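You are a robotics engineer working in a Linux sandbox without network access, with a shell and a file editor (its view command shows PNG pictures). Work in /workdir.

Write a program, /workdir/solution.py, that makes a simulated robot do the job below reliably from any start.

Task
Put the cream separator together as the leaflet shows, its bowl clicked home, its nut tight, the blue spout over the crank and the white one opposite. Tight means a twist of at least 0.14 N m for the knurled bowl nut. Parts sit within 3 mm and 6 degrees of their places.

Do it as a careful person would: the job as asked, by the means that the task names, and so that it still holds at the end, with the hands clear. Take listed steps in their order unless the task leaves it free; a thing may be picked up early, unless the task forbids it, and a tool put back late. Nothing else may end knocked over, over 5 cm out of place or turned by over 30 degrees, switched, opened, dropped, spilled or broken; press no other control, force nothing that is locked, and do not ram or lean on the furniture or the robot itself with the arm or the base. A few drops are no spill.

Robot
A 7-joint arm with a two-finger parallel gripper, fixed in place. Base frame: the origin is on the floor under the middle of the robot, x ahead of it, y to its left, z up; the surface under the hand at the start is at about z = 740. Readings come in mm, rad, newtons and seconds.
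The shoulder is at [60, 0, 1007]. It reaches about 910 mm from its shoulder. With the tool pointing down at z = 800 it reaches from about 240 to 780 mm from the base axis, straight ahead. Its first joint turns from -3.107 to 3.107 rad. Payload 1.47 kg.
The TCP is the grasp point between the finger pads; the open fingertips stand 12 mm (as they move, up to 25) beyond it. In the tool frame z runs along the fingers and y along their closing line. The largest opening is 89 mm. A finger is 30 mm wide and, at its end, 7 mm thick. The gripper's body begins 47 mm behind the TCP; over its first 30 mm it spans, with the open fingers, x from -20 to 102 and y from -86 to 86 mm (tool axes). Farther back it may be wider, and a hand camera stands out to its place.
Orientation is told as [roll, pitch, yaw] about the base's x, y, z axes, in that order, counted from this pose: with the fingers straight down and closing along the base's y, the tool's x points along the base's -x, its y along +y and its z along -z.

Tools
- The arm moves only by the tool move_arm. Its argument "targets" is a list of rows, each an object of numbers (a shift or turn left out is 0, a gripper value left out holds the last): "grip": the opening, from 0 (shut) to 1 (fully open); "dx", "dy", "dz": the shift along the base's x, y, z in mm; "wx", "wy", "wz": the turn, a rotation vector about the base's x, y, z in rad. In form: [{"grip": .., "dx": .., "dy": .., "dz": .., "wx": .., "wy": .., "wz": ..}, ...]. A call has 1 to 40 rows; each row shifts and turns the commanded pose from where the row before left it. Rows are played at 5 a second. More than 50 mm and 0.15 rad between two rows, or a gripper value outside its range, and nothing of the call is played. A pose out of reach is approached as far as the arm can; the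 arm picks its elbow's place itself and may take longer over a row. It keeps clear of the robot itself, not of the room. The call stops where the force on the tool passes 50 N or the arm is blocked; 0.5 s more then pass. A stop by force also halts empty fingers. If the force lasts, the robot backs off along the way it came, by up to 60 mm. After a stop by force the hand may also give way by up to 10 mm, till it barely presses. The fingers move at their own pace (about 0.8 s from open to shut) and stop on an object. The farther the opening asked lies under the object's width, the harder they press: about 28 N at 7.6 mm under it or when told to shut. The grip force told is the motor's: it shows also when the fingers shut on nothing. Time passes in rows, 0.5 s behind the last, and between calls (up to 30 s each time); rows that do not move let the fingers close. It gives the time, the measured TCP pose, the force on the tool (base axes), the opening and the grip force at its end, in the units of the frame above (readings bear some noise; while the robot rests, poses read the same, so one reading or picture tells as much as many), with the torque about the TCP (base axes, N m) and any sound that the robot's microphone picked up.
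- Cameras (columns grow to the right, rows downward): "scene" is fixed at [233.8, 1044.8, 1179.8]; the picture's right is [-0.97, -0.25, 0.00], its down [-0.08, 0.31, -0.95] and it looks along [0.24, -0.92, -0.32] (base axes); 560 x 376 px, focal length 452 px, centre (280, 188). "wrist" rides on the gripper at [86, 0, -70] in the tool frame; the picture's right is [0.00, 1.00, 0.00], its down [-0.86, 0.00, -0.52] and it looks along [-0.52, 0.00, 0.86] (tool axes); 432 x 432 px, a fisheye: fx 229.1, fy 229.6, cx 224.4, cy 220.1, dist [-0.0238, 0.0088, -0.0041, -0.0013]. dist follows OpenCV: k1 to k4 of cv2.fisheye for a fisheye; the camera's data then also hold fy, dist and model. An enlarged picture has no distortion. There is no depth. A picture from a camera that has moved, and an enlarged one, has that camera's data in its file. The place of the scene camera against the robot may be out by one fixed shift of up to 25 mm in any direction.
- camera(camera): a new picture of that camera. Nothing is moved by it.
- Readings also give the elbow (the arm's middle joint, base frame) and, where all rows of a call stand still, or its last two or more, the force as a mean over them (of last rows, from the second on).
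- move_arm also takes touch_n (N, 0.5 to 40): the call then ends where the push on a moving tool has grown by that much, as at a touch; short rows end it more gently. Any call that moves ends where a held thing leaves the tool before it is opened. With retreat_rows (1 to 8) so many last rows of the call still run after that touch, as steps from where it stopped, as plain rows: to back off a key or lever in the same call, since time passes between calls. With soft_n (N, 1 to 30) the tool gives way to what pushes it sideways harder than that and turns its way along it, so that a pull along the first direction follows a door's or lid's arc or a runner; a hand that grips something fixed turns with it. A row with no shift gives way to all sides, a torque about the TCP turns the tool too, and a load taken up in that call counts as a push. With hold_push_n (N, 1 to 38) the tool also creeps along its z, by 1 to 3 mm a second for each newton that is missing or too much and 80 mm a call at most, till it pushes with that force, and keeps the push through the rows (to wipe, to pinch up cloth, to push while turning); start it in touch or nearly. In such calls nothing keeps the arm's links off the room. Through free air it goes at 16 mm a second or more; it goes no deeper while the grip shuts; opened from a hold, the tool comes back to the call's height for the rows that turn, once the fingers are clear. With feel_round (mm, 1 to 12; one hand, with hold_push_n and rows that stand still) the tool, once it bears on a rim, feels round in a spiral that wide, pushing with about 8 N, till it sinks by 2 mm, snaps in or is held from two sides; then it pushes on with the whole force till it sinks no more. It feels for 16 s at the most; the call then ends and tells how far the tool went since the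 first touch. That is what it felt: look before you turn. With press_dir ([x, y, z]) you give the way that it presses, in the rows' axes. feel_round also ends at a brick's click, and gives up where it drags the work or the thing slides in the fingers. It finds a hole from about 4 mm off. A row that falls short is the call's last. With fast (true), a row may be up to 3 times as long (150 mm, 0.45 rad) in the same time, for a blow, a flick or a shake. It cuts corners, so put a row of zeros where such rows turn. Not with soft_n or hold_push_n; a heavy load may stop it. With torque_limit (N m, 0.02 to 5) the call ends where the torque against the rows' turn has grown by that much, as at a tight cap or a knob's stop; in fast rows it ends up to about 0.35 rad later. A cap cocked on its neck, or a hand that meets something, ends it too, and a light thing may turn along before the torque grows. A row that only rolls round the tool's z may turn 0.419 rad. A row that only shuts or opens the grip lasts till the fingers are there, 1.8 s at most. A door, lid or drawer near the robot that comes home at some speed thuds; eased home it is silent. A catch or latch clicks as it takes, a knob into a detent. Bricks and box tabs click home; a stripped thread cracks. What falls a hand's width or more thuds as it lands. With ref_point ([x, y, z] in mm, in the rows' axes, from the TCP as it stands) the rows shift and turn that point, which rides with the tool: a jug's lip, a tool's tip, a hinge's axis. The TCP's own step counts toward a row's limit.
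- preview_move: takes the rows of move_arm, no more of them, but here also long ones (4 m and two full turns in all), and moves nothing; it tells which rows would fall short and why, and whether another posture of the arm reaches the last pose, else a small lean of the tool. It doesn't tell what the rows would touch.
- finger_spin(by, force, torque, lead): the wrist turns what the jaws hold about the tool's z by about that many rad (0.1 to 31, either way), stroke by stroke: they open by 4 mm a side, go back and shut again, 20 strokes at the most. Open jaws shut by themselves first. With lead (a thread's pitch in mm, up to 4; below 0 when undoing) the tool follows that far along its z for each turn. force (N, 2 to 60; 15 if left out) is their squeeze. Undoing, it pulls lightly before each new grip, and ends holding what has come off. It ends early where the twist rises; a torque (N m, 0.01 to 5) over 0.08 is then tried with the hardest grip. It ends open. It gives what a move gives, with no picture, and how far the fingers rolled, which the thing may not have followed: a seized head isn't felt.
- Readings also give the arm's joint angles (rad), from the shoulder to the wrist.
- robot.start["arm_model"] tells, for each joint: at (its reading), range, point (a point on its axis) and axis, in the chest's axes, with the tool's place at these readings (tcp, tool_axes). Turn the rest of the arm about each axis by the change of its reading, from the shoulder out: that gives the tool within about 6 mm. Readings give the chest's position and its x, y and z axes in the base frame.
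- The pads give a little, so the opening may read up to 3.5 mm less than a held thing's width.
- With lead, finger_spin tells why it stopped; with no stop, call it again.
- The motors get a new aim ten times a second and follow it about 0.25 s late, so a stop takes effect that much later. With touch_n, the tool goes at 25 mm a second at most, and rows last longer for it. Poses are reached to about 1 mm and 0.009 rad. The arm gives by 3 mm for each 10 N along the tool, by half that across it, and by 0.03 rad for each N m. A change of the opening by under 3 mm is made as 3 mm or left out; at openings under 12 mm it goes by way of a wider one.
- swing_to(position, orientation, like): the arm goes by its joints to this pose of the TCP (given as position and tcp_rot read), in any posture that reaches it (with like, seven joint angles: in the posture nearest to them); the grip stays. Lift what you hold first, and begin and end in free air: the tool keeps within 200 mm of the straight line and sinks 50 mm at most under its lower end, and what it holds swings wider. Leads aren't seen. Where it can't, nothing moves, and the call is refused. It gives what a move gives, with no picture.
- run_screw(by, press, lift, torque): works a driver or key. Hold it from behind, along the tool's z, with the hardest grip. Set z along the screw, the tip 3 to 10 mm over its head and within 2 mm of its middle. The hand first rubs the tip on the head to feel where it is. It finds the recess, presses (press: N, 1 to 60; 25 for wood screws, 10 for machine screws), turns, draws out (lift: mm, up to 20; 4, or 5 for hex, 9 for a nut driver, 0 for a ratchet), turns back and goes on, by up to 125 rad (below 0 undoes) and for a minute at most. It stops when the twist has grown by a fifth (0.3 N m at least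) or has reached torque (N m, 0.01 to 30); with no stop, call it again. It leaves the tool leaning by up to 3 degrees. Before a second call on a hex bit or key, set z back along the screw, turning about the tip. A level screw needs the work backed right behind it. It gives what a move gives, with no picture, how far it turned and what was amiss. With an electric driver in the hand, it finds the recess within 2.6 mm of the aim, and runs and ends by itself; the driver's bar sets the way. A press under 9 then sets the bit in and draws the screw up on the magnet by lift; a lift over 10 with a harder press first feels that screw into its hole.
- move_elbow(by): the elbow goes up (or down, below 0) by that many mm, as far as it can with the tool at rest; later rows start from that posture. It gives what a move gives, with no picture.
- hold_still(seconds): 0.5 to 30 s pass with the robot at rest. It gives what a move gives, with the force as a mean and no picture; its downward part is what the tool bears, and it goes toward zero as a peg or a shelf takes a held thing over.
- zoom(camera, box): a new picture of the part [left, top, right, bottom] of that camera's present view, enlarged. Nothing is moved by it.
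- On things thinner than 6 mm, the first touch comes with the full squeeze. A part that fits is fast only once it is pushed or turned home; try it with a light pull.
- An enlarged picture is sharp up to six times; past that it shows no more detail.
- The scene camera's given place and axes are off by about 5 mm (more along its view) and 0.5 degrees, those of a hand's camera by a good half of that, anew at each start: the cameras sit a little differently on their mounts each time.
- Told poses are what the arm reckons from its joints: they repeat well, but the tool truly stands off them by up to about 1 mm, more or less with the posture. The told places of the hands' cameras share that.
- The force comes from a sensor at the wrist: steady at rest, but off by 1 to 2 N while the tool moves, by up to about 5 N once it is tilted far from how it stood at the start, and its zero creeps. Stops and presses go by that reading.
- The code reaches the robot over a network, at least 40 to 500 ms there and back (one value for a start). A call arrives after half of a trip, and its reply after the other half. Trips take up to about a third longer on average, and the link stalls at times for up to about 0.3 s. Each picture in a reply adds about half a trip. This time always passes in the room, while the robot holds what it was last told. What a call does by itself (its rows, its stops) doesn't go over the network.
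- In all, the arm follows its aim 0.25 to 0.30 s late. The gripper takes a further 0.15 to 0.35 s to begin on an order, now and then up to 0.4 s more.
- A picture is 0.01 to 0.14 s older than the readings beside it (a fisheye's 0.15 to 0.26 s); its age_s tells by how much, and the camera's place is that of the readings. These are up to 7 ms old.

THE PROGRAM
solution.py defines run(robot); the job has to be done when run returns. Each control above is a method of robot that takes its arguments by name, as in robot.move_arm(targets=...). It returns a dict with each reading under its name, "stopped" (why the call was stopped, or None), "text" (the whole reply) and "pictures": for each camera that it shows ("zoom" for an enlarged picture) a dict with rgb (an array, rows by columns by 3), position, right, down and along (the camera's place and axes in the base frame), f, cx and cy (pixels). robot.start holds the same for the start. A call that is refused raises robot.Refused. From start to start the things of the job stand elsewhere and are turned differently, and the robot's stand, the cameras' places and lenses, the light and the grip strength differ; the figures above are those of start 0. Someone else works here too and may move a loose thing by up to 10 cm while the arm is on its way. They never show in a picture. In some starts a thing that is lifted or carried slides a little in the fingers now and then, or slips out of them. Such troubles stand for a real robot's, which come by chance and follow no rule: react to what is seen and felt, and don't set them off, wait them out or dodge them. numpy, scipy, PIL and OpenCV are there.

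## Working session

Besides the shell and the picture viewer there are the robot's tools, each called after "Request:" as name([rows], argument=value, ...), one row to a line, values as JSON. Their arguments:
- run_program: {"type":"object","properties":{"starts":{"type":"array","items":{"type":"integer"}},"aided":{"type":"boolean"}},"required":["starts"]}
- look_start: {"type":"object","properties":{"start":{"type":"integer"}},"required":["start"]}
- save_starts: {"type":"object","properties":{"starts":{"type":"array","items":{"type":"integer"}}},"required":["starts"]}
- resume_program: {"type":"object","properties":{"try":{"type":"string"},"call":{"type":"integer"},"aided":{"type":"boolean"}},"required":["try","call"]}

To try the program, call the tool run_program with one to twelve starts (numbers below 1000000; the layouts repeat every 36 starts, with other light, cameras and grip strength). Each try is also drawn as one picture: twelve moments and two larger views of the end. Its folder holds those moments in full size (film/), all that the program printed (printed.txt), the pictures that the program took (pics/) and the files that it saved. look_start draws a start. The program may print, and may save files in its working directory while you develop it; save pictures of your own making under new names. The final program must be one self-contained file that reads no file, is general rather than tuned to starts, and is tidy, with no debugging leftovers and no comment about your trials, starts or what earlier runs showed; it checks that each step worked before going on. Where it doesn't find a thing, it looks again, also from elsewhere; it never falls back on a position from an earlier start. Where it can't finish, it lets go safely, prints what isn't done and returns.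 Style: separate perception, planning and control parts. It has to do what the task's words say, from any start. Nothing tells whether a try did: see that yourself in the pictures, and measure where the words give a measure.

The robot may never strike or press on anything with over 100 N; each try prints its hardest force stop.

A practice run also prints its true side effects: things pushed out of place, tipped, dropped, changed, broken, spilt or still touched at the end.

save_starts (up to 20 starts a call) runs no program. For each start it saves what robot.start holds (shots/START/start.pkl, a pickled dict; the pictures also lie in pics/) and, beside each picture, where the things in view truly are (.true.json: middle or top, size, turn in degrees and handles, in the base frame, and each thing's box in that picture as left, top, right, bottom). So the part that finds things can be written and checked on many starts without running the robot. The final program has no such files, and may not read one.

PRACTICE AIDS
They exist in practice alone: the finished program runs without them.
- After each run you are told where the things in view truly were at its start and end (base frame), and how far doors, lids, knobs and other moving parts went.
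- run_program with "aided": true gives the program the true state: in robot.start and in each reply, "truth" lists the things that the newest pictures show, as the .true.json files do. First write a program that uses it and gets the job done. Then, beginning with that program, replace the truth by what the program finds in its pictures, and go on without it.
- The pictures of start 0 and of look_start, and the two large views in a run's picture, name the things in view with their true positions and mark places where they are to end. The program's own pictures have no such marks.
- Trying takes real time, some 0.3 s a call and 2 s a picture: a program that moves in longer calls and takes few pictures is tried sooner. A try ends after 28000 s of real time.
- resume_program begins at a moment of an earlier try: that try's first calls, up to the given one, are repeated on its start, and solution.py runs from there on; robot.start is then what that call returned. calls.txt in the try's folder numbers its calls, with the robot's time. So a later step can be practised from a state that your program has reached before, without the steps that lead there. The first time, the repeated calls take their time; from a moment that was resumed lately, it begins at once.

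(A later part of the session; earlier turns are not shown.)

```bash
cd /workdir; cat dev/src/40_survey.py dev/src/45_closeup.py
```

```text
# ======================================================================== perception: finding things on the table

Thing = namedtuple("Thing", "kind pose score", defaults=(1.0,))

LEAST_SCORE, FAIR_SCORE, SURE_SCORE = 0.14, 0.23, 0.3


def by_score(thing):
    return thing.score


def work_area(step):
    """Places on the table that the arm can serve."""
    x, y = np.meshgrid(np.arange(300, 960, step), np.arange(-720, 760, step))
    return np.c_[x.ravel(), y.ravel(), np.full(x.size, TABLE_Z)]


def learn_wood(picture):
    """Notes the commonest tint over the work area, which is the bare table's."""
    places = work_area(6.0)
    places = places[picture.shows(places) & (places[:, 0] > 340) & (np.abs(places[:, 1]) < 560)]
    tints = sample(picture.tints(), picture.project(places))
    warm = tints[(tints[:, 0] - tints[:, 1] > 0.15) & (tints[:, 2] > 4.2)]
    if len(warm) > 300:
        picture.rig.woods.append(np.median(warm, axis=0))


def near_edge(pictures):
    """The x of the table's near edge: there alone all views show a step in colour."""
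    x, y = np.meshgrid(np.arange(150.0, 460, 2), np.arange(-500.0, 500, 10))
    places, steps, counts = np.dstack([x, y, np.full(x.shape, TABLE_Z)]), 0, 20
    for picture in pictures:
        tone, seen = sample(picture.tone, picture.project(places)), picture.shows(places)
        seen = seen[:, 4:] & seen[:, :-4]
        steps += (np.minimum(np.linalg.norm(tone[:, 4:] - tone[:, :-4], axis=2), 2.0) * seen).sum(0)
        counts += seen.sum(0)
    return float(x[0, 2 + np.argmax(steps / counts)])


def dot(radius):
    return cv2.getStructuringElement(cv2.MORPH_ELLIPSE, (2 * radius + 1, 2 * radius + 1))


class Ground:
    """A map of the table's top: where bare wood shows, and how far each place is from what stands
    round the parts (the walls, the leaflet, a jug). As an obstacle, all that counts as high."""

    STEP = 4.0
    CORNER = np.array([0.0, -1000.0])

    def __init__(self, pictures):
        x, y = np.meshgrid(*(self.CORNER[k] + self.STEP * np.arange(n) for k, n in enumerate((290, 500))))
        self.places = np.dstack([x, y, np.full(x.shape, TABLE_Z)])
        wood = np.max([picture.shows(self.places) * sample(picture.colour("wood"), picture.project(self.places))
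                       for picture in pictures], axis=0)
        self.bare = cv2.medianBlur(np.uint8(wood > 0.5), 5)
        blocks = cv2.morphologyEx(cv2.morphologyEx(1 - self.bare, cv2.MORPH_CLOSE, dot(3)), cv2.MORPH_OPEN, dot(10))
        _, labels, sizes, _ = cv2.connectedComponentsWithStats(blocks)
        large = blocks * (sizes[labels, cv2.CC_STAT_AREA] * self.STEP ** 2 > 200 ** 2)
        self.inland = self.STEP * cv2.distanceTransform(1 - large, cv2.DIST_L2, 5)
        self.edge, self.room, self.rack = near_edge(pictures), None, None

    def at(self, field, points):
        return sample(field, (points[..., :2] - self.CORNER) / self.STEP)

    def over_rack(self, places):
        """Which places lie over the rack's board."""
        if self.rack is None:
            return np.zeros(len(places), bool)
        board, pose = self.rack
        return np.all(np.abs(pose.inverse().apply(places)[:, :2]) < board.half[:2], axis=1)

    def openness(self, place, radius):
        """How well a place suits a part of this radius (up to 1): there is bare wood round it, unlike round a drawing."""
        circle = (radius + 16) * np.array([level(a) for a in np.arange(24) * math.pi / 12])
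        wood = self.at(np.float32(self.bare), place + circle).mean()
        inland = self.at(self.inland, place[None])[0] > 10
        return float(min(1, 0.3 + 2 * wood) * (1 if inland else 0.6) * (1 if place[0] > self.edge else 0.4))

    def fence_off(self, things):
        """Takes as taboo whatever is neither bare wood, nor one of the things, nor the robot's own side."""
        free = (self.bare > 0) | ((self.places[..., 0] < 400) & (np.abs(self.places[..., 1]) < 520))
        for thing in things:
            reach = SHAPES[thing.kind].radius + (40 if thing.kind == "body" else 15)
            free |= np.linalg.norm((self.places - middle_of(thing))[..., :2], axis=2) < reach
        taboo = cv2.morphologyEx(np.uint8(~free), cv2.MORPH_OPEN, dot(4))
        self.room = self.STEP * (cv2.distanceTransform(1 - taboo, cv2.DIST_L2, 5)
                                 - 0.3 * cv2.distanceTransform(taboo, cv2.DIST_L2, 5))

    def distance(self, points):
        return self.at(self.room, points)


def rack_under(things):
    """The board that the discs and the plug wait on, as an obstacle."""
    (x, y), (length, width), degrees = cv2.minAreaRect(np.float32([thing.pose.p[:2] for thing in things]))
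    return Block(length + 82, width + 82, RACK_HEIGHT), Pose([x, y, TABLE_Z], turn(UP * math.radians(degrees)))


def resting(kind, R, floor, place):
    """The pose of a part that is turned by R and rests at the floor's height, its middle over this place."""
    middle = R @ [0, 0, SHAPES[kind].height / 2]
    return Pose([place[0] - middle[0], place[1] - middle[1], floor + SHAPES[kind].lowest(R)], R)


def middle_of(thing):
    return thing.pose.apply([0, 0, SHAPES[thing.kind].height / 2])


def floor_under(thing):
    return thing.pose.p[2] - SHAPES[thing.kind].lowest(thing.pose.R)


def pieces_of(thing):
    """A set of points round the thing itself, and one round each of its attachments."""
    pieces = [(SHAPES[thing.kind], Pose([0, 0, 0])), *model_of(thing.kind).attachments]
    return [(thing.pose @ at).apply(shape.skin()) for shape, at in pieces]


def tilts(angles, count):
    """Turns that tilt an upright part by each of the angles, in so many directions."""
    return [turn(angle * level(2 * math.pi * k / count))
            for angle in angles for k in range(1 if angle in (0, math.pi) else count)]


def fallen_turns(kind, angles):
    """The same for a fallen part; the longer it is, the more directions it takes."""
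    return tilts(angles, max(16, int(SHAPES[kind].height / 2.2)))


def search(kind, turns, pictures, places):
    """Tries a part resting on each of the places in each of these turns; gives the best few."""
    shape, found, peaks = shapes_at(Pose([0, 0, 0], turns[0]))[kind], [], []
    cells = np.floor(places[:, :2] / 70).astype(int) @ [1000, 1]
    for cell in np.unique(cells):
        members = places[cells == cell]
        middle = members.mean(0)
        found += [best_shift(shape, resting(kind, R, middle[2], middle), members - middle, pictures, 3.0) for R in turns]
    for pose, score in sorted(found, key=lambda entry: -entry[1]):
        if score > 0.04 and len(peaks) < 14 and all(apart(pose.p, other.pose.p) > 15 for other in peaks):
            pose, score = best_shift(shape, pose, square(6, 1.0), pictures, 1.0)
            if pose.tilt > 0.01:
                pose, _ = fit(shape, pose, pictures, [3, 3, 2, 0.1, 0.1, 0], 3.0)
                pose, score = best_shift(shape, pose, square(1, 1.0), pictures, 1.0)
            peaks.append(Thing(kind, pose, score))
    return peaks


def find_turn(thing, pictures):
    """The thing with its crank or tube turned as the pictures show, and how clearly they show it."""
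    marks, upright = MARKED[thing.kind], Pose(thing.pose.p, turn_onto(UP, thing.pose.axis))

    def clearness(angle):
        pose = upright @ Pose([0, 0, 0], turn(UP * angle))
        return float(np.mean([match(shape, pose @ at, np.zeros((1, 3)), pictures, 1.0)[0][0]
                              + contrast(shape, pose @ at, pictures) for shape, at in marks.attachments]))

    angle = max(np.radians(np.arange(0, 360, 0.5)), key=clearness)
    return thing._replace(pose=upright @ Pose([0, 0, 0], turn(UP * angle))), clearness(angle)


def with_turn(thing, pictures):
    return find_turn(thing, pictures)[0] if thing.kind in MARKED else thing


def overlap(a, b):
    return apart(middle_of(a), middle_of(b)) < max(SHAPES[a.kind].radius, SHAPES[b.kind].radius)


def beside(spots, things):
    """The spots that none of the things covers."""
    for thing in things:
        spots = spots[np.linalg.norm((spots - middle_of(thing))[:, :2], axis=1) > SHAPES[thing.kind].radius + 8]
    return spots


class Finds:
    """The candidates that some pictures give for the wanted things (a count for each kind), beside the known ones."""

    def __init__(self, pictures, ground, wanted, known, mistakes):
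        self.pictures, self.ground, self.wanted, self.known, self.mistakes = pictures, ground, wanted, list(known), mistakes
        self.candidates = []
        places = beside(work_area(5.0), known)
        self.places = places[np.any([picture.shows(places) for picture in pictures], axis=0)]
        floor = self.places[(ground.at(ground.inland, self.places) > 20) & (self.places[:, 0] > ground.edge + 25)]
        self.floor = floor + np.outer(ground.over_rack(floor), UP * RACK_HEIGHT)

    def gather(self, kind, turns, spots):
        """Searches the spots. A find counts for less where a close look has proved one like it to be a mistake."""
        for thing in search(kind, turns, self.pictures, spots):
            doubts = sum(other.kind == kind and apart(other.pose.p, thing.pose.p) < 15 for other in self.mistakes)
            weight = 0.7 ** doubts * self.ground.openness(middle_of(thing), SHAPES[kind].radius)
            self.candidates.append(thing._replace(score=thing.score * weight))

    def best(self, least):
        """The best candidates that overlap neither each other nor known things, as many of a kind as are wanted."""
        chosen = []
        for thing in sorted(self.candidates, key=by_score, reverse=True):
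            room = self.wanted[thing.kind] - sum(other.kind == thing.kind for other in chosen)
            if room > 0 and thing.score > least and not any(overlap(thing, other) for other in chosen + self.known):
                chosen.append(thing)
        return chosen

    def lacking(self, least, most_tilt=math.inf):
        """The kinds that no find of this score and tilt accounts for, each with the floor that such finds leave free."""
        settled = [thing for thing in self.best(least) if thing.pose.tilt < most_tilt]
        return [(kind, beside(self.floor, settled)) for kind in self.wanted - Counter(thing.kind for thing in settled)]


def survey(pictures, ground, wanted, known=(), mistakes=(), astray=False):
    """Finds the wanted things in the pictures. Till it is clearly seen, a part is looked for as it waits,
    then leaning on something, and if it is astray also fallen over or propped up anyhow."""
    if astray:
        pictures = [picture.without([points for thing in known for points in pieces_of(thing)]) for picture in pictures]
    finds = Finds(pictures, ground, wanted, known, mistakes)
    for kind in wanted:
        for spots in [finds.places + UP * REST_HEIGHT.get(kind, 0)] + [finds.floor] * astray:
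            finds.gather(kind, tilts([0], 1), spots)
    for kind, spots in finds.lacking(SURE_SCORE, 0.01):
        if kind not in ("body", "plug") and (astray or kind not in REST_HEIGHT):
            finds.gather(kind, tilts([0, 0.32] + [0.65] * astray, 10), spots)
    if astray:
        for kind, spots in finds.lacking(SURE_SCORE, 0.01):
            if kind in FALLEN_TILTS:
                finds.gather(kind, fallen_turns(kind, FALLEN_TILTS[kind]), spots)
        for kind, spots in finds.lacking(FAIR_SCORE):
            if kind in FALLEN_TILTS:
                finds.gather(kind, fallen_turns(kind, PROPPED_TILTS), spots)
    return [with_turn(thing, pictures) for thing in finds.best(LEAST_SCORE)]


def is_in_doubt(thing, pictures):
    """Whether the pictures show the place of a thing that was never clearly seen, or show it without the thing."""
    edge, _, count = match(shapes_at(thing.pose)[thing.kind], thing.pose, square(3, 1.0), pictures, 1.0)
    return count.max() > 0.7 and (thing.score < FAIR_SCORE or edge.max() < 0.5 * min(thing.score, 0.4))


# ======================================================================== perception: close looks

CLEAR_TUBE = 0.8


def is_clear(thing):
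    """Whether enough of a thing's edges were found to trust its pose; the nut's knurl blurs its own."""
    return thing.score > (0.36 if thing.kind == "nut" else 0.55)


class Fitter:
    """Fits one part's shape to some pictures, within a slack of so many mm (for each axis) and rad."""

    def __init__(self, kind, pictures, shapes=STANDING):
        self.kind, self.shape, self.pictures = kind, shapes[kind], pictures

    def refined(self, pose, shift, tilt, reach=1.5):
        return Thing(self.kind, *fit(self.shape, pose, self.pictures, [*shift, tilt, tilt, 0], reach))

    def polished(self, thing, shift, tilt):
        """Rims that lie side by side can trap a fit, so it is begun anew from all round while that makes it clearer."""
        for _ in range(4):
            middle = Pose(middle_of(thing), thing.pose.R)
            sight = unit(middle.p - self.pictures[0].camera.p)
            steps = [1.5 * axis for axis in np.eye(3)] + [1.5 * sight, 3.5 * sight]
            moves = [Pose(sign * step * np.sign(shift)) for step in steps for sign in (-1, 1)]
            moves += [middle @ Pose([0, 0, 0], R) @ middle.inverse() for R in tilts([tilt], 4) if tilt]
            other = max((self.refined(move @ thing.pose, shift, tilt) for move in moves), key=by_score)
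            thing, gain = max(thing, other, key=by_score), other.score - thing.score
            if gain < 0.01:
                break
        return thing

    def best_of(self, poses, shifts, tolerance, shift, tilt):
        """Tries the poses under all the shifts and gives the clearest fit that the first, or the likeliest few, lead to."""
        tries = sorted((best_shift(self.shape, pose, shifts, self.pictures, tolerance) for pose in poses),
                       key=lambda entry: -entry[1])
        starts = poses[:1] + [pose for pose, score in tries[:4] if score > 0.1]
        best = max((self.refined(pose, shift, tilt) for pose in starts), key=by_score)
        return self.polished(best, shift, tilt) if tries[0][1] > 0.1 else best._replace(score=0.0)


def better(found, other, margin):
    """The other find if it is clearer by more than the margin, else the first."""
    return other if other.score > found.score + margin else found


def stood_upright(found, plain, fitter):
    """A thing that seems to lean a little, set upright (turned as plain) on the table or its holder if that fits as well."""
    for floor in {TABLE_Z, TABLE_Z + REST_HEIGHT.get(found.kind, 0)}:
        if abs(floor_under(found) - floor) < 8:
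            upright = Pose([*middle_of(found)[:2], floor], plain)
            found = better(found, fitter.best_of([upright], square(12, 1.0), 0.7, [2, 2, 0], 0), -0.06)
    return found


def laid_down(found, floor, fitter):
    """A fallen thing, laid as it rests on a level top (the table or the rack, by this height) if that fits as well.
    The slender plug shows least of its depth."""
    floor = TABLE_Z + RACK_HEIGHT * (floor > TABLE_Z + RACK_HEIGHT / 2)
    for tilt in FALLEN_TILTS.get(found.kind, []):
        if abs(tilt - found.pose.tilt) < 0.2 and abs(floor_under(found) - floor) < 16:
            R = turn(UP * bearing(found.pose.axis)) @ turn([0, tilt, 0])
            pose = resting(found.kind, R, floor, middle_of(found))
            pose, _ = best_shift(fitter.shape, pose, square(14, 1.0), fitter.pictures, 1.0)
            other = Thing(found.kind, *fit(fitter.shape, pose, fitter.pictures, [2, 2, 0, 0.05, 0, 0], 3.0))
            found = better(found, other, -0.22 if found.kind == "plug" and is_clear(other) else -0.06)
    return found


def locate(thing, pictures):
    """A thing at rest, as it is seen near the pose where it is believed to be, or else leaning or turned over there.
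    One view tells little of a slight tilt or of depth, so the thing's natural way of resting is preferred."""
    fitter, propped = Fitter(thing.kind, pictures, shapes_at(thing.pose)), thing.pose.tilt > 0.005
    plain = thing.pose.R if is_fallen(thing.pose) else turn_onto(thing.pose.axis, UP) @ thing.pose.R
    floor, middle = floor_under(thing), middle_of(thing)
    found = fitter.best_of([thing.pose], square(10, 1.0), 0.7, [2, 2, 2 * propped], 0.05 * propped)
    if found.score < 0.7 and (thing.kind != "nut" or not is_clear(found)):
        poses = [resting(thing.kind, R @ plain, floor, middle) for R in tilts((0, 0.1, 0.22, 0.36), 10)]
        sight = middle - pictures[0].camera.p
        shifts = np.vstack([square(12, 1.5) + rise * sight / sight[2] for rise in (-7, 0, 7)])
        found = better(found, fitter.best_of(poses, shifts, 1.0, [2, 2, 2], 0.06), 0.1)
    if found.score < 0.7 and math.pi in FALLEN_TILTS.get(thing.kind, []) and math.sin(thing.pose.tilt) < 0.4:
        poses = [resting(thing.kind, R @ turn([math.pi, 0, 0]) @ plain, floor, middle) for R in tilts((0, 0.15, 0.3), 8)]
        found = better(found, fitter.best_of(poses, square(12, 1.5), 1.0, [2, 2, 2], 0.06), 0.1)
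    if 0.005 < found.pose.tilt < 0.25:
        found = stood_upright(found, plain, fitter)
    elif is_fallen(found.pose):
        found = laid_down(found, floor, fitter)
    if thing.kind in MARKED and is_clear(found):
        turned, clearness = find_turn(found, pictures)
        found = turned if clearness > CLEAR_TUBE else found
    return found


def locate_tipped_ring(ring, pictures):
    """The ring once it has been pushed off its stand at one side."""
    poses = [resting("ring", R, TABLE_Z, ring.pose.p) for R in tilts((0, 0.2, 0.3, 0.4), 12)]
    poses += [Pose(ring.pose.p + UP * 1.5, R) for R in tilts((0.07,), 8)] + [ring.pose]
    return Fitter("ring", pictures).best_of(poses, square(24, 1.5), 1.0, [2, 2, 2], 0.06)


def rib_bearing(ring, picture):
    """The bearing of a rib of the ring's stand: the ribs' wood is redder than the table's."""
    angles = np.radians(np.arange(0, 360, 2.0))
    redness = picture.tints()[..., 0] - picture.tints()[..., 1]
    eye, votes = picture.camera.p - ring.pose.p, np.zeros(len(angles))
    for radius, height in ((28, 0), (29.3, 0), (35, -3), (35, -6), (35, -9)):
        spots = np.c_[radius * np.cos(angles), radius * np.sin(angles), np.full(len(angles), height)]
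        sight = spots[:, None] + np.arange(1, 30, 0.5)[:, None] * unit(eye - spots)[:, None]
        seen = RING_ON_STAND.distance(sight.reshape(-1, 3)).reshape(len(spots), -1).min(1) > 0.4
        seen &= picture.shows(ring.pose.p + spots)
        values = sample(redness, picture.project(ring.pose.p + spots))
        sides = np.maximum(np.roll(values, 6), np.roll(values, -6))
        votes += np.clip(values - sides, -0.05, 0.15) * (seen & np.roll(seen, 6) & np.roll(seen, -6))
    votes = sum(np.roll(votes.reshape(4, -1).sum(0), k) for k in range(-2, 3))
    return float(angles[votes.argmax()])


def locate_held(held, picture):
    """A part's pose in the tool's frame. It is looked for where it was, then wherever it may have slid;
    the farther that is, the clearer it has to be."""
    def worth(thing):
        return thing.score - 0.03 * min(np.linalg.norm(middle_of(thing) - middle_of(believed)), 4)

    fitter, believed = Fitter(held.kind, [picture], SHAPES), held._replace(pose=picture.tool @ held.pose)
    found = fitter.refined(believed.pose, [0.7, 0.7, 0.7], 0.012, 0.5)
    if found.score < held.score - 0.04:
        pads = Pose([0, 0, finger_reach(picture.gap) - 5])
        swings = [[0, angle, 0] for angle in (0, 0.06, -0.06, 0.13, -0.13, 0.22, -0.22, 0.35, -0.35)]
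        swings += [[angle, 0, 0] for angle in (0.04, -0.04, 0.1, -0.1, 0.17, -0.17, 0.26, -0.26)]
        poses = [picture.tool @ pads.turned(turn(swing)) @ pads.inverse() @ held.pose for swing in swings]
        slides = lattice(np.arange(-12, 13), [-1.5, 0, 1.5], np.arange(-10, 17)) @ picture.tool.R.T
        found = max(found, fitter.polished(found, [2, 2, 2], 0.04),
                    fitter.best_of(poses, slides, 0.7, [2, 2, 2], 0.04), key=worth)
    return found._replace(pose=picture.tool.inverse() @ found.pose)


def locate_on_machine(kind, seat, pictures):
    """A part on the machine's axis: on its seat, or else caught higher up or askew. A spout has to show its tube."""
    fitter = Fitter(kind, pictures)
    found = fitter.best_of([seat], lattice([-1, 0, 1], [-1, 0, 1], np.arange(-1, 2.1, 0.5)), 0.5, [1, 1, 1.5], 0.03)
    if found.score < 0.65 or not is_home(found, seat):
        poses = [seat.turned(R) for R in tilts((0, 0.1, 0.22), 8)]
        shifts = lattice(np.arange(-6, 7, 1.5), np.arange(-6, 7, 1.5), np.arange(-1, 16, 1.5))
        higher = fitter.best_of([seat], lattice([-1, 0, 1], [-1, 0, 1], np.arange(2, 70)), 0.7, [2, 2, 2], 0.05)
        for other in (higher, fitter.best_of(poses, shifts, 1.0, [2, 2, 2], 0.06)):
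            found = better(found, other, 0.08)
    if kind in MARKED and is_clear(found):
        found, clearness = find_turn(found, pictures)
        found = found._replace(score=found.score * (clearness > CLEAR_TUBE))
    return found


def is_home(thing, seat, twist=0.04):
    """Whether a part sits well within the 3 mm and 6 degrees that the job allows."""
    offset = seat.inverse() @ thing.pose
    turned = abs(bearing(offset.R[:, 0])) if thing.kind in MARKED else 0.0
    play, tilt = (1.4, 0.035) if thing.kind in ("disc", "ring") else (2.0, 0.06)
    return abs(offset.p[2]) < play and apart(middle_of(thing), seat.p) < 2.4 and offset.tilt < tilt and turned < twist


def lies_between(thing, low, high):
    """Whether a part is home on a seat that may be anywhere between these two."""
    return is_home(thing, Pose([*low.p[:2], np.clip(thing.pose.p[2], low.p[2], high.p[2])], low.R))


class Scene:
    """What is known of the table: the machine, the parts on it, those that lie about, and what is in the way."""

    def __init__(self, body, pictures):
        self.body, self.machine, self.ground = body, body.pose, Ground(pictures)
        self.loose, self.mounted, self.mistakes, self.pegs, self.stand = [], [], [], [], None
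        self.update(pictures)
        self.ground.fence_off(self.loose + [body])

    def update(self, pictures, astray=False):
        """Drops the parts that new pictures leave in doubt, and looks in them for all that are missing."""
        self.loose = [thing for thing in self.loose if not is_in_doubt(thing, pictures)]
        self.loose += survey(pictures, self.ground, self.missing(), self.loose + [self.body], self.mistakes, astray)
        self.note_rack()

    def is_waiting(self, thing):
        """Whether a part sits level on its peg, in its socket or on its stand."""
        height = thing.pose.p[2] - TABLE_Z - REST_HEIGHT.get(thing.kind, math.inf)
        astray = thing.kind == "ring" and self.ground.over_rack(thing.pose.p[None])[0]
        return abs(height) < 3.5 and thing.pose.tilt < 0.15 and not astray

    def note_rack(self):
        """Places the rack by the parts that wait on it, unless its known pegs account for them."""
        waiting = [thing for thing in self.loose if self.is_waiting(thing) and thing.kind != "ring"]
        if sum(all(apart(thing.pose.p, peg.p) > 12 for peg in self.pegs) for thing in waiting) > 1:
            self.pegs, self.ground.rack = [Pose([*thing.pose.p[:2], TABLE_Z]) for thing in waiting], rack_under(waiting)

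    def missing(self):
        return Counter(ORDER) - Counter(thing.kind for thing in self.loose + self.mounted)

    def is_sure_of(self, kind):
        return not self.missing()[kind] and all(thing.score > FAIR_SCORE for thing in self.loose if thing.kind == kind)

    def next_of(self, kind):
        """The loose part of this kind that lies nearest to the machine, or None."""
        return min((thing for thing in self.loose if thing.kind == kind),
                   key=lambda thing: apart(thing.pose.p, self.machine.p), default=None)

    def forget(self, thing):
        self.loose = [other for other in self.loose if other is not thing]

    def strike_out(self, thing):
        """Forgets a find that has led to nothing, and trusts the next one like it less."""
        self.forget(thing)
        self.mistakes.append(thing)

    def seat(self, kind):
        """Where the next part of this kind belongs."""
        height = SEATS[kind].home + DISC_PITCH * sum(thing.kind == kind for thing in self.mounted)
        return self.machine @ Pose(UP * height, turn(UP * SEATS[kind].turn))

    def top(self):
        """The height of the highest thing on the table, which is the machine with what is on it."""
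        return max(thing.pose.p[2] + SHAPES[thing.kind].height for thing in self.loose + self.mounted + [self.body])

    def obstacles(self, but=None):
        """All that the hand keeps clear of, but for a thing that it is after and the peg or stand that bears it."""
        things = [thing for thing in self.loose + self.mounted + [self.body] if thing is not but]
        holders = [(PEG, peg) for peg in self.pegs] + [(STAND, self.stand)] * bool(self.stand)
        return ([(OUTLINES.get(thing.kind, SHAPES[thing.kind]), thing.pose) for thing in things]
                + [(shape, pose) for shape, pose in holders if not but or apart(pose.p, but.pose.p) > 0.8 * shape.radius]
                + [self.ground.rack] * bool(self.ground.rack) + [(self.ground, Pose([0, 0, 0]))])
```

```bash
cd /workdir; cat dev/src/50_planning.py
```

```text
# ======================================================================== planning

class ArmModel:
    """The arm's joints, to tell what it reaches and in which posture (with the elbow up)."""

    MOVED = [0, 1, 3, 4, 5, 6]
    LINK_RADIUS = 42.0

    def __init__(self, start):
        model, chest = start["arm_model"], np.array(start["chest position"])
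        self.zero, self.limits = np.array(model["at"]), np.array(model["range"])
        self.points, self.axes = np.array(model["point"]) + chest, unit(np.array(model["axis"]))
        self.tool = Pose(np.array(model["tcp"]) + chest, np.array(model["tool_axes"]).T)
        self.shoulder = self.points[1]

    def outward(self, place):
        """The bearing of a place from the shoulder."""
        return bearing(place - self.shoulder)

    def forward(self, joints):
        """The tool's pose at these joint angles, and each joint's point and axis."""
        moved, points, axes = Pose([0, 0, 0]), [], []
        for point, axis, rotation in zip(self.points, self.axes, turn(self.axes * (joints - self.zero)[:, None])):
            points.append(moved.apply(point))
            axes.append(moved.R @ axis)
            moved = moved @ Pose(point - rotation @ point, rotation)
        return moved @ self.tool, np.array(points), np.array(axes)

    def solve(self, pose):
        """The joint angles that give this pose with room to spare, or None."""
        outward = self.outward(pose.p)
        joints = np.array([outward, 0.3, 0, 1.6, 0, 1.3, wrap(outward - bearing(pose.R[:, 0]))])
        for _ in range(30):
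            tool, points, axes = self.forward(joints)
            error = np.r_[pose.p - tool.p, 300 * turn_vector(pose.R @ tool.R.T)]
            if np.linalg.norm(error) < 0.5:
                inside = np.all(joints > self.limits[:, 0] + 0.1) and np.all(joints < self.limits[:, 1] - 0.1)
                return joints if inside and joints[3] > 0.6 else None
            jacobian = np.c_[np.cross(axes, tool.p - points), 300 * axes].T[:, self.MOVED]
            step = np.linalg.solve(jacobian.T @ jacobian + 100 * np.eye(6), jacobian.T @ error)
            joints[self.MOVED] += step * min(1, 0.5 / np.abs(step).max())
        return None

    def reaches(self, *poses):
        return all(self.solve(pose) is not None for pose in poses)

    def room(self, obstacles, *poses):
        """How far the wrist and the forearm stay from the things on the table at these poses of the tool."""
        spine = [self.shoulder]
        for joints in map(self.solve, poses):
            if joints is not None:
                _, points, axes = self.forward(joints)
                spine += [points[5] - np.outer(np.arange(0, 350, 25), axes[4]),
                          points[5] + np.outer([-50, -25, 25, 50], axes[5])]
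        return clearance(np.vstack(spine), things_among(obstacles)) - self.LINK_RADIUS


def hand_points(gap):
    """Points over the hand at this opening, in the tool's frame."""
    tip, half = finger_reach(gap), gap / 2
    finger = np.vstack([lattice([-15, -5, 5, 15], [0, 7], [0, -14, -28, -41]), lattice([-7, 7], [14], [-12, -26, -41]),
                        lattice([-14, 0, 14], [20], [-48]), lattice([-7, 7], [32], [-58]),
                        lattice([-7, 7], [46], [-68, -85])]) + [0, half, tip]
    return np.vstack([finger, finger * [1, -1, 1],
                      lattice(np.linspace(-25, 25, 5), np.linspace(-52, 52, 9), [-46]),
                      lattice([-32, 0, 32], [-52, -26, 0, 26, 52], [-75, -110, -155]),
                      lattice([-60, -45], [-18, 0, 18], [-75, -118]),
                      lattice([75, 92, 108], [-16, 0, 16], [-62, -100]), lattice([55], [0], [-105]),
                      lattice([-45, 0, 45], [-45, 0, 45], [-200, -280])])


def clearance(points, obstacles):
    return min((float(solid.distance(pose.inverse().apply(points)).min()) for solid, pose in obstacles), default=math.inf)


def things_among(obstacles):
    """The obstacles whose shape is known, unlike that of the surroundings."""
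    return [(solid, pose) for solid, pose in obstacles if not isinstance(solid, Ground)]


def room_along(way, load, obstacles, least):
    """The room for a load (points in the tool's frame) on a way; none at all where a thing leaves less than the least."""
    points = np.vstack([pose.apply(load) for pose in way])
    room = clearance(points, obstacles)
    return room if room > least or clearance(points, things_among(obstacles)) > least else -math.inf


def is_hidden(thing, tool, obstacles):
    """Whether something stands in the camera's way."""
    eye = (tool @ MOUNT).p
    return clearance(eye + np.outer(np.linspace(0, 0.75, 12), middle_of(thing) - eye), things_among(obstacles)) < 6


def passes_stack(model, pose, gap, obstacles):
    """Whether the hand and the arm get past the parts on the machine, on the way straight up from a pose."""
    stack = [(solid, at) for solid, at in obstacles if is_on_machine(at)]
    way = [pose.shifted(UP * rise) for rise in range(0, 330, 15)]
    return room_along(way, hand_points(gap), stack, 8) > 8 and model.room(stack, *way[::4]) > 10


# How each part is taken: the height of the fingertips over its foot, its width there, how much wider the
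# fingers come down, and for a part that is pinched by its wall that wall's radius and the fingers' slope.
Grip = namedtuple("Grip", "tips width spare wall slope", defaults=(0.0, 0.0))
GRIPS = {
    "base": Grip(20, 17.8, 22),
    "ring": Grip(-3.2, 8.5, 8, 28.6, 0.39),
    "carrier": Grip(18, 24.6, 16),
    "disc": Grip(-4, 54, 12),
    "top disc": Grip(13.5, 31, 14),
    "hood": Grip(12, 67.8, 16),
    "nut": Grip(3.5, 31.4, 14),
    "white spout": Grip(38.5, 6, 7, 54.5),
    "blue spout": Grip(21, 6, 7, 54.5),
    "chamber": Grip(28, 6, 9, 40.5),
    "float": Grip(11, 13, 16),
    "tank": Grip(58, 6, 11, 73, 0.14),
    "plug": Grip(84, 21.6, 18),
}
RING_SPAN = Grip(-3, 70, 14)
RING_PUSH = Grip(0.9, 76, 0)

# The same for a thin part that lies flat, and for the waists (the best first) of one that has fallen over.
FLAT_GRIPS = {"disc": Grip(0, 54, 6), "ring": Grip(0, 8.5, 9, 30.5)}
WAISTS = {"base": [Grip(47, 17.8, 22), Grip(5, 72, 12)], "carrier": [Grip(38, 24.6, 16), Grip(1.2, 52, 12)],
          "disc": [Grip(0.7, 54, 12)], "top disc": [Grip(0.7, 54, 12)], "hood": [Grip(16, 67.8, 16)],
          "nut": [Grip(8.5, 31.4, 14)], "float": [Grip(4, 70, 14)],
          "plug": [Grip(94, 21.6, 18), Grip(66, 11.6, 12), Grip(45, 11.6, 12)]}
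TIPS = (0, 0.15, 0.3, 0.45, 0.6, 0.75, -0.15, -0.3, -0.45)
HOVER = 55.0


class Grasp(namedtuple("Grasp", "grip heading tip side")):
    """A way to take a thing: with the camera toward the heading, the fingers tipped that way by an angle,
    and (for a wall) the thing's middle to one side of them."""

    aside = 6.0

    @property
    def opening(self):
        return self.grip.width + self.grip.spare

    @property
    def out(self):
        """The direction from the thing's middle to the wall that is pinched."""
        return level(self.heading + self.side * math.pi / 2)

    def cost(self, thing):
        return 12 * abs(self.tip) + 3 * (self.tip != 0)

    def serves_to_mount(self, kind):
        return True

    def pose(self, thing):
        """The tool's pose. Tipped fingers bear on a thing near their lower corners, but on a wall in their middle."""
        grip, out = self.grip, self.out
        R = lean(bearing(-out), grip.slope) @ lean(self.heading, self.tip) @ tool_axes(self.heading)
        aside = 0 if grip.wall else self.aside
        contact = grip.wall * out + UP * (grip.tips + (15 - aside) * math.sin(abs(self.tip)) * (grip.tips >= 0))
        end = contact + aside * np.sign(self.tip) * R[:, 0]
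        return Pose(thing.pose.p, turn_onto(UP, thing.pose.axis)) @ Pose(end - R[:, 2] * finger_reach(grip.width), R)

    def hover(self, thing, room=HOVER):
        """Where the tool waits with so much room under the fingers."""
        pose, shape = self.pose(thing), SHAPES[thing.kind]
        over = shape.radius + 10 if is_fallen(thing.pose) else shape.height - self.grip.tips
        return pose.shifted(way_out(pose, thing.pose) * (over + room))

    def sweep(self, thing):
        """Points over the open hand on its last way down."""
        pose = self.pose(thing)
        points = pose.apply(hand_points(self.opening))
        return np.vstack([points + way_out(pose, thing.pose) * rise for rise in (0, 25, 55)])


class FlatGrasp(Grasp):
    """Fingers that stand on what the thing lies on. Tipped onto their corners, their pads come lowest."""

    aside = 13.0

    def cost(self, thing):
        """A wall that leans is best pinched at its low side."""
        return 35 + 30 * abs(self.side) * (math.sin(thing.pose.tilt) - thing.pose.axis @ self.out)

    def serves_to_mount(self, kind):
        return kind != "ring"

    def pose(self, thing):
        return super().pose(thing._replace(pose=Pose([*thing.pose.p[:2], floor_under(thing)])))

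    def sweep(self, thing):
        return np.maximum(super().sweep(thing), [-math.inf, -math.inf, floor_under(thing) + 6])


class FallenGrasp(Grasp):
    """Fingers that close level on a fallen thing's waist, with its foot toward the camera (side 1) or away from it.
    The farther they are tipped toward that foot, the farther they can right it."""

    def cost(self, thing):
        """The plug cannot be stood on the table; it is laid foot outward, which takes the camera at its foot."""
        return (-20 * self.tip * self.side + 30 * WAISTS[thing.kind].index(self.grip)
                + 25 * (thing.kind == "plug" and self.side < 0))

    def serves_to_mount(self, kind):
        return self.grip == WAISTS["plug"][0] and self.tip * self.side > 0.7

    def pose(self, thing):
        R = lean(self.heading, self.tip) @ tool_axes(self.heading)
        waist = thing.pose.apply([0, 0, self.grip.tips])
        return Pose(waist + R @ [9 * np.sign(self.tip), 0, 5 - finger_reach(self.grip.width)], R)


def way_out(tool, part):
    """The direction in which open fingers come off a part: up its axis, as far as their pads allow."""
    closing, up = tool.R[:, 1], UP if is_fallen(part) else part.axis
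    return unit(up - (up @ closing) * closing)


def grasps_round(grip, outward, tips=TIPS, style=Grasp):
    return [style(grip, heading, tip, side) for heading in outward + np.linspace(-2.75, 2.75, 23)
            for tip in tips for side in ((1, -1) if grip.wall else (0,))]


def lies_low(thing):
    return floor_under(thing) < TABLE_Z + RACK_HEIGHT + 3


def grasps_for_ring(ring, outward):
    """A ring that leans is pinched at its high side if that stands free enough, else wherever there is room."""
    if not lies_low(ring):
        return grasps_round(GRIPS["ring"], outward, [0])
    high = bearing(-ring.pose.axis)
    return ([Grasp(GRIPS["ring"], high - side * math.pi / 2, 0, side) for side in (-1, 1) if ring.pose.tilt > 0.27]
            + grasps_round(FLAT_GRIPS["ring"], outward, [0], FlatGrasp))


def grasps_for(model, thing):
    """The grasps that come into question for a thing as it lies."""
    kind, tilt, outward = thing.kind, thing.pose.tilt, model.outward(thing.pose.p)
    if kind == "ring":
        return grasps_for_ring(thing, outward)
    if is_fallen(thing.pose):
        feet = [bearing(-thing.pose.axis)] if tilt < 3.03 else np.arange(24) * math.pi / 12
        return [FallenGrasp(waist, foot + math.pi * (side < 0), side * tip, side) for waist in WAISTS[kind]
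                for foot in feet for side in (1, -1) for tip in np.linspace(-0.9, 1.08, 23) if tip < tilt - 0.55]
    grasps = grasps_round(GRIPS[kind], outward)
    if kind in FLAT_GRIPS and lies_low(thing):
        grasps += grasps_round(FLAT_GRIPS[kind], outward, [0.75, 0.9], FlatGrasp)
    return grasps


def is_like(a, b):
    """Whether two poses of the tool are much the same."""
    return np.linalg.norm(a.p - b.p) < 15 and np.linalg.norm(turn_vector(a.R @ b.R.T)) < 0.6


def plan_grasp(model, thing, grasps, obstacles, tried=(), usable=lambda grasp, held: True):
    """The grasp with most room for the hand, a free view and least cost, among those that leave the arm room and that
    usable (given the part in the tool's frame) accepts; or None. One like a pose that was tried before counts for less."""
    outward = model.outward(thing.pose.p)
    others = [(solid, pose) for solid, pose in obstacles if solid.distance(pose.inverse().apply([thing.pose.p]))[0] < 260]
    near = others + [(shape, thing.pose @ at) for shape, at in model_of(thing.kind).attachments]
    near += [(SHAPES[thing.kind], thing.pose)] * is_fallen(thing.pose)
    options = []
    for grasp in grasps:
        points, poses = grasp.sweep(thing), (grasp.pose(thing), grasp.hover(thing))
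        room = min(clearance(points, near), 30)
        if points[:, 2].min() > TABLE_Z and room > -1:
            worth = min(room, 8) + 0.25 * room - grasp.cost(thing) - abs(wrap(grasp.heading - outward))
            worth -= 6 * is_hidden(thing, poses[1], others) + 40 * sum(is_like(poses[0], other) for other in tried)
            options.append((worth, grasp, poses))
    for least in (18, 6):
        for _, grasp, poses in sorted(options, key=lambda entry: -entry[0]):
            held = thing._replace(pose=poses[0].inverse() @ thing.pose)
            if model.reaches(*poses) and model.room(obstacles, *poses) > least and usable(grasp, held):
                if passes_stack(model, poses[is_on_machine(thing.pose)], grasp.opening, obstacles):
                    return grasp
    return None


HEADINGS = (0, 0.8, -0.8, 1.6, -1.6, 2.4, -2.4)


def mounted_pose(model, held, seat):
    """The pose of a held part on its seat, turned as suits the arm unless it has a tube (which the camera has to see);
    None where the arm cannot bring it there."""
    if held.kind in MARKED:
        poses = [seat] if held.pose.R[0, 0] > 0.3 else []
    else:
        turns = [tool_axes(model.outward(seat.p) + heading) @ held.pose.R for heading in HEADINGS]
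        poses = [Pose(seat.p, turn_onto(R[:, 2], UP) @ R) for R in turns if R[2, 2] > 0.5]
    for pose in poses:
        tool = pose @ held.pose.inverse()
        if model.reaches(tool, tool.shifted(UP * 130)):
            return pose
    return None


def poses_on_spot(model, held, spot):
    """Poses in which the hand may set a part down on a spot, the most nearly upright (for the plug: lying) first;
    of like ones, that with the foot toward the far side."""
    wanted, poses = FALLEN_TILTS["plug"][0] * (held.kind == "plug"), []
    for heading in model.outward(spot) + np.array(HEADINGS):
        turns = [lean(heading, tip) @ tool_axes(heading) @ held.pose.R for tip in np.arange(-1.0, 1.21, 0.04)]
        turns += [turn_onto(R[:, 2], UP) @ R for R in turns if R[2, 2] > 0.85][:1]
        poses += [resting(held.kind, R, TABLE_Z, spot) for R in turns]
    outward = level(model.outward(spot))
    return sorted(poses, key=lambda pose: (round(abs(pose.tilt - wanted), 2), round(pose.axis @ outward, 1)))


def poses_on_stand(model, held, stand):
    """Poses in which the held ring leans on its stand, with the pinched wall uppermost."""
    for heading in model.outward(stand.p) + np.array(HEADINGS):
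        ring = Pose([0, 0, 0], tool_axes(heading)) @ held.pose
        far = unit(ring.p * [1, 1, 0])
        R = turn(np.cross(UP, far) * 0.33) @ turn_onto(ring.axis, UP) @ ring.R
        yield resting("ring", R, TABLE_Z, stand.p + 20 * far)


def plan_set_down(model, held, gap, poses, obstacles):
    """The first of these poses of a held part that the arm reaches with the hand clear of all else, or None."""
    bulk = hand_points(gap)[hand_points(gap)[:, 2] < finger_reach(gap) - 30]
    for pose in poses:
        tool = pose @ held.pose.inverse()
        points = tool.apply(bulk)
        if points[:, 2].min() > TABLE_Z + 4 and clearance(points, obstacles) > 10:
            if model.reaches(tool, tool.shifted(UP * 80)) and model.room(obstacles, tool) > 18:
                if passes_stack(model, tool, gap, obstacles):
                    return pose
    return None


def plan_climb(model, pose, load, height, radius, obstacles):
    """How the tool gets its load (points in its frame) over a height and within a radius of the shoulder:
    straight up as far as it reaches, then inward. Gives the room on that way and its two poses."""
    rise = max(0.0, height - pose.apply(load)[:, 2].min())
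    ups = (pose.shifted(UP * rise * share) for share in np.linspace(1, 0, 9))
    knee = next((up for up in ups if model.reaches(up)), pose)
    outward, inward = model.outward(pose.p), max(0.0, apart(pose.p, model.shoulder) - radius)
    best = (-math.inf, knee, None)
    for aside in (0, 60, -60, 120, -120):
        top = pose.shifted(UP * rise - inward * level(outward) + aside * level(outward + math.pi / 2))
        if model.reaches(top):
            way = [knee.shifted(share * (top.p - knee.p)) for share in np.linspace(0.2, 1, 7)]
            room = min(room_along(way, load, obstacles, 2), model.room(obstacles, *way[:5]))
            best = max(best, (room, knee, top), key=lambda entry: min(entry[0], 15))
        if best[0] > 15:
            break
    return best


def plan_route(model, start, goal, load, height, obstacles):
    """Four poses: two that lead up from the start, and two that lead down to the goal; or None. Between the middle
    ones the arm swings with its load over the given height, or higher where the load would dip too low on the way."""
    best = (-math.inf, None)
    for extra in (0, 45, 90):
        for radius in (620, 540, 460, 400):
            up, down = (plan_climb(model, pose, load, height + extra, radius, obstacles) for pose in (start, goal))
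            if up[2] and down[2]:
                first, last = model.solve(up[2]), model.solve(down[2])
                way = [model.forward(first + share * (last - first))[0] for share in np.linspace(0, 1, 25)]
                room = min(room_along(way, load, obstacles, 20), up[0], down[0])
                best = max(best, (room, [up[1], up[2], down[2], down[1]]), key=lambda entry: entry[0])
                if room > 15:
                    break
        if best[1]:
            break
    return best[1]


# Views over the table, as (bearing from the shoulder, distance, height, outward lean).
OVERVIEW = ([(a, 430, 1070, 0.3) for a in (0.95, 0.48, 0, -0.45, -0.9)]
            + [(-0.78, 590, 1060, 0.62)] + [(a, 630, 1060, 0.54) for a in (-0.5, -0.17, 0.17, 0.55, 0.95)])
SECOND_OVERVIEW = ([(a, 560, 1040, 0.45) for a in (0.95, 0.7, 0.38, 0.05, -0.3, -0.65)]
                   + [(a, 410, 1030, 0.15) for a in (-0.95, -0.65, -0.25, 0.2, 0.65, 1.05)])


def views_of(model, place):
    """Two views of the table round a place."""
    outward, distance = model.outward(place), apart(place, model.shoulder)
    tip = float(np.interp(distance, [380, 520, 750], [0.05, 0.3, 0.54]))
    return [(outward + side, float(np.clip(distance - 100, 410, 630)), 1060, tip) for side in (-0.1, 0.1)]


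def view_pose(model, view, least_height=0.0):
    angle, distance, height, tip = view
    place = model.shoulder * [1, 1, 0] + distance * level(angle) + max(height, least_height) * UP
    return Pose(place, lean(angle, tip) @ tool_axes(angle))


def plan_free_spots(model, ground, radius, obstacles):
    """A few places on the bare table, in easy reach, with much room for a part and the hand; the best first."""
    places, spots = ground.places[::3, ::3].reshape(-1, 3), []
    wood = ground.at(ground.STEP * cv2.distanceTransform(ground.bare, cv2.DIST_L2, 5), places)
    reach = np.linalg.norm((places - model.shoulder)[:, :2], axis=1)
    room = np.min([solid.distance(pose.inverse().apply(places + UP * rise))
                   for solid, pose in obstacles for rise in (10, 90)], axis=0) - radius
    margin = np.minimum(wood, places[:, 0] - ground.edge - 20) - radius
    fit_for_it = (margin > 15) & (room > 10) & (reach > 360) & (reach < 660) & (np.abs(places[:, 1]) < 520)
    worth = np.minimum(room, 100) - 0.1 * np.abs(reach - 520)
    for place in places[fit_for_it][np.argsort(-worth[fit_for_it])]:
        if len(spots) < 6 and all(apart(place, spot) > 60 for spot in spots):
            spots.append(place)
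    return spots
```

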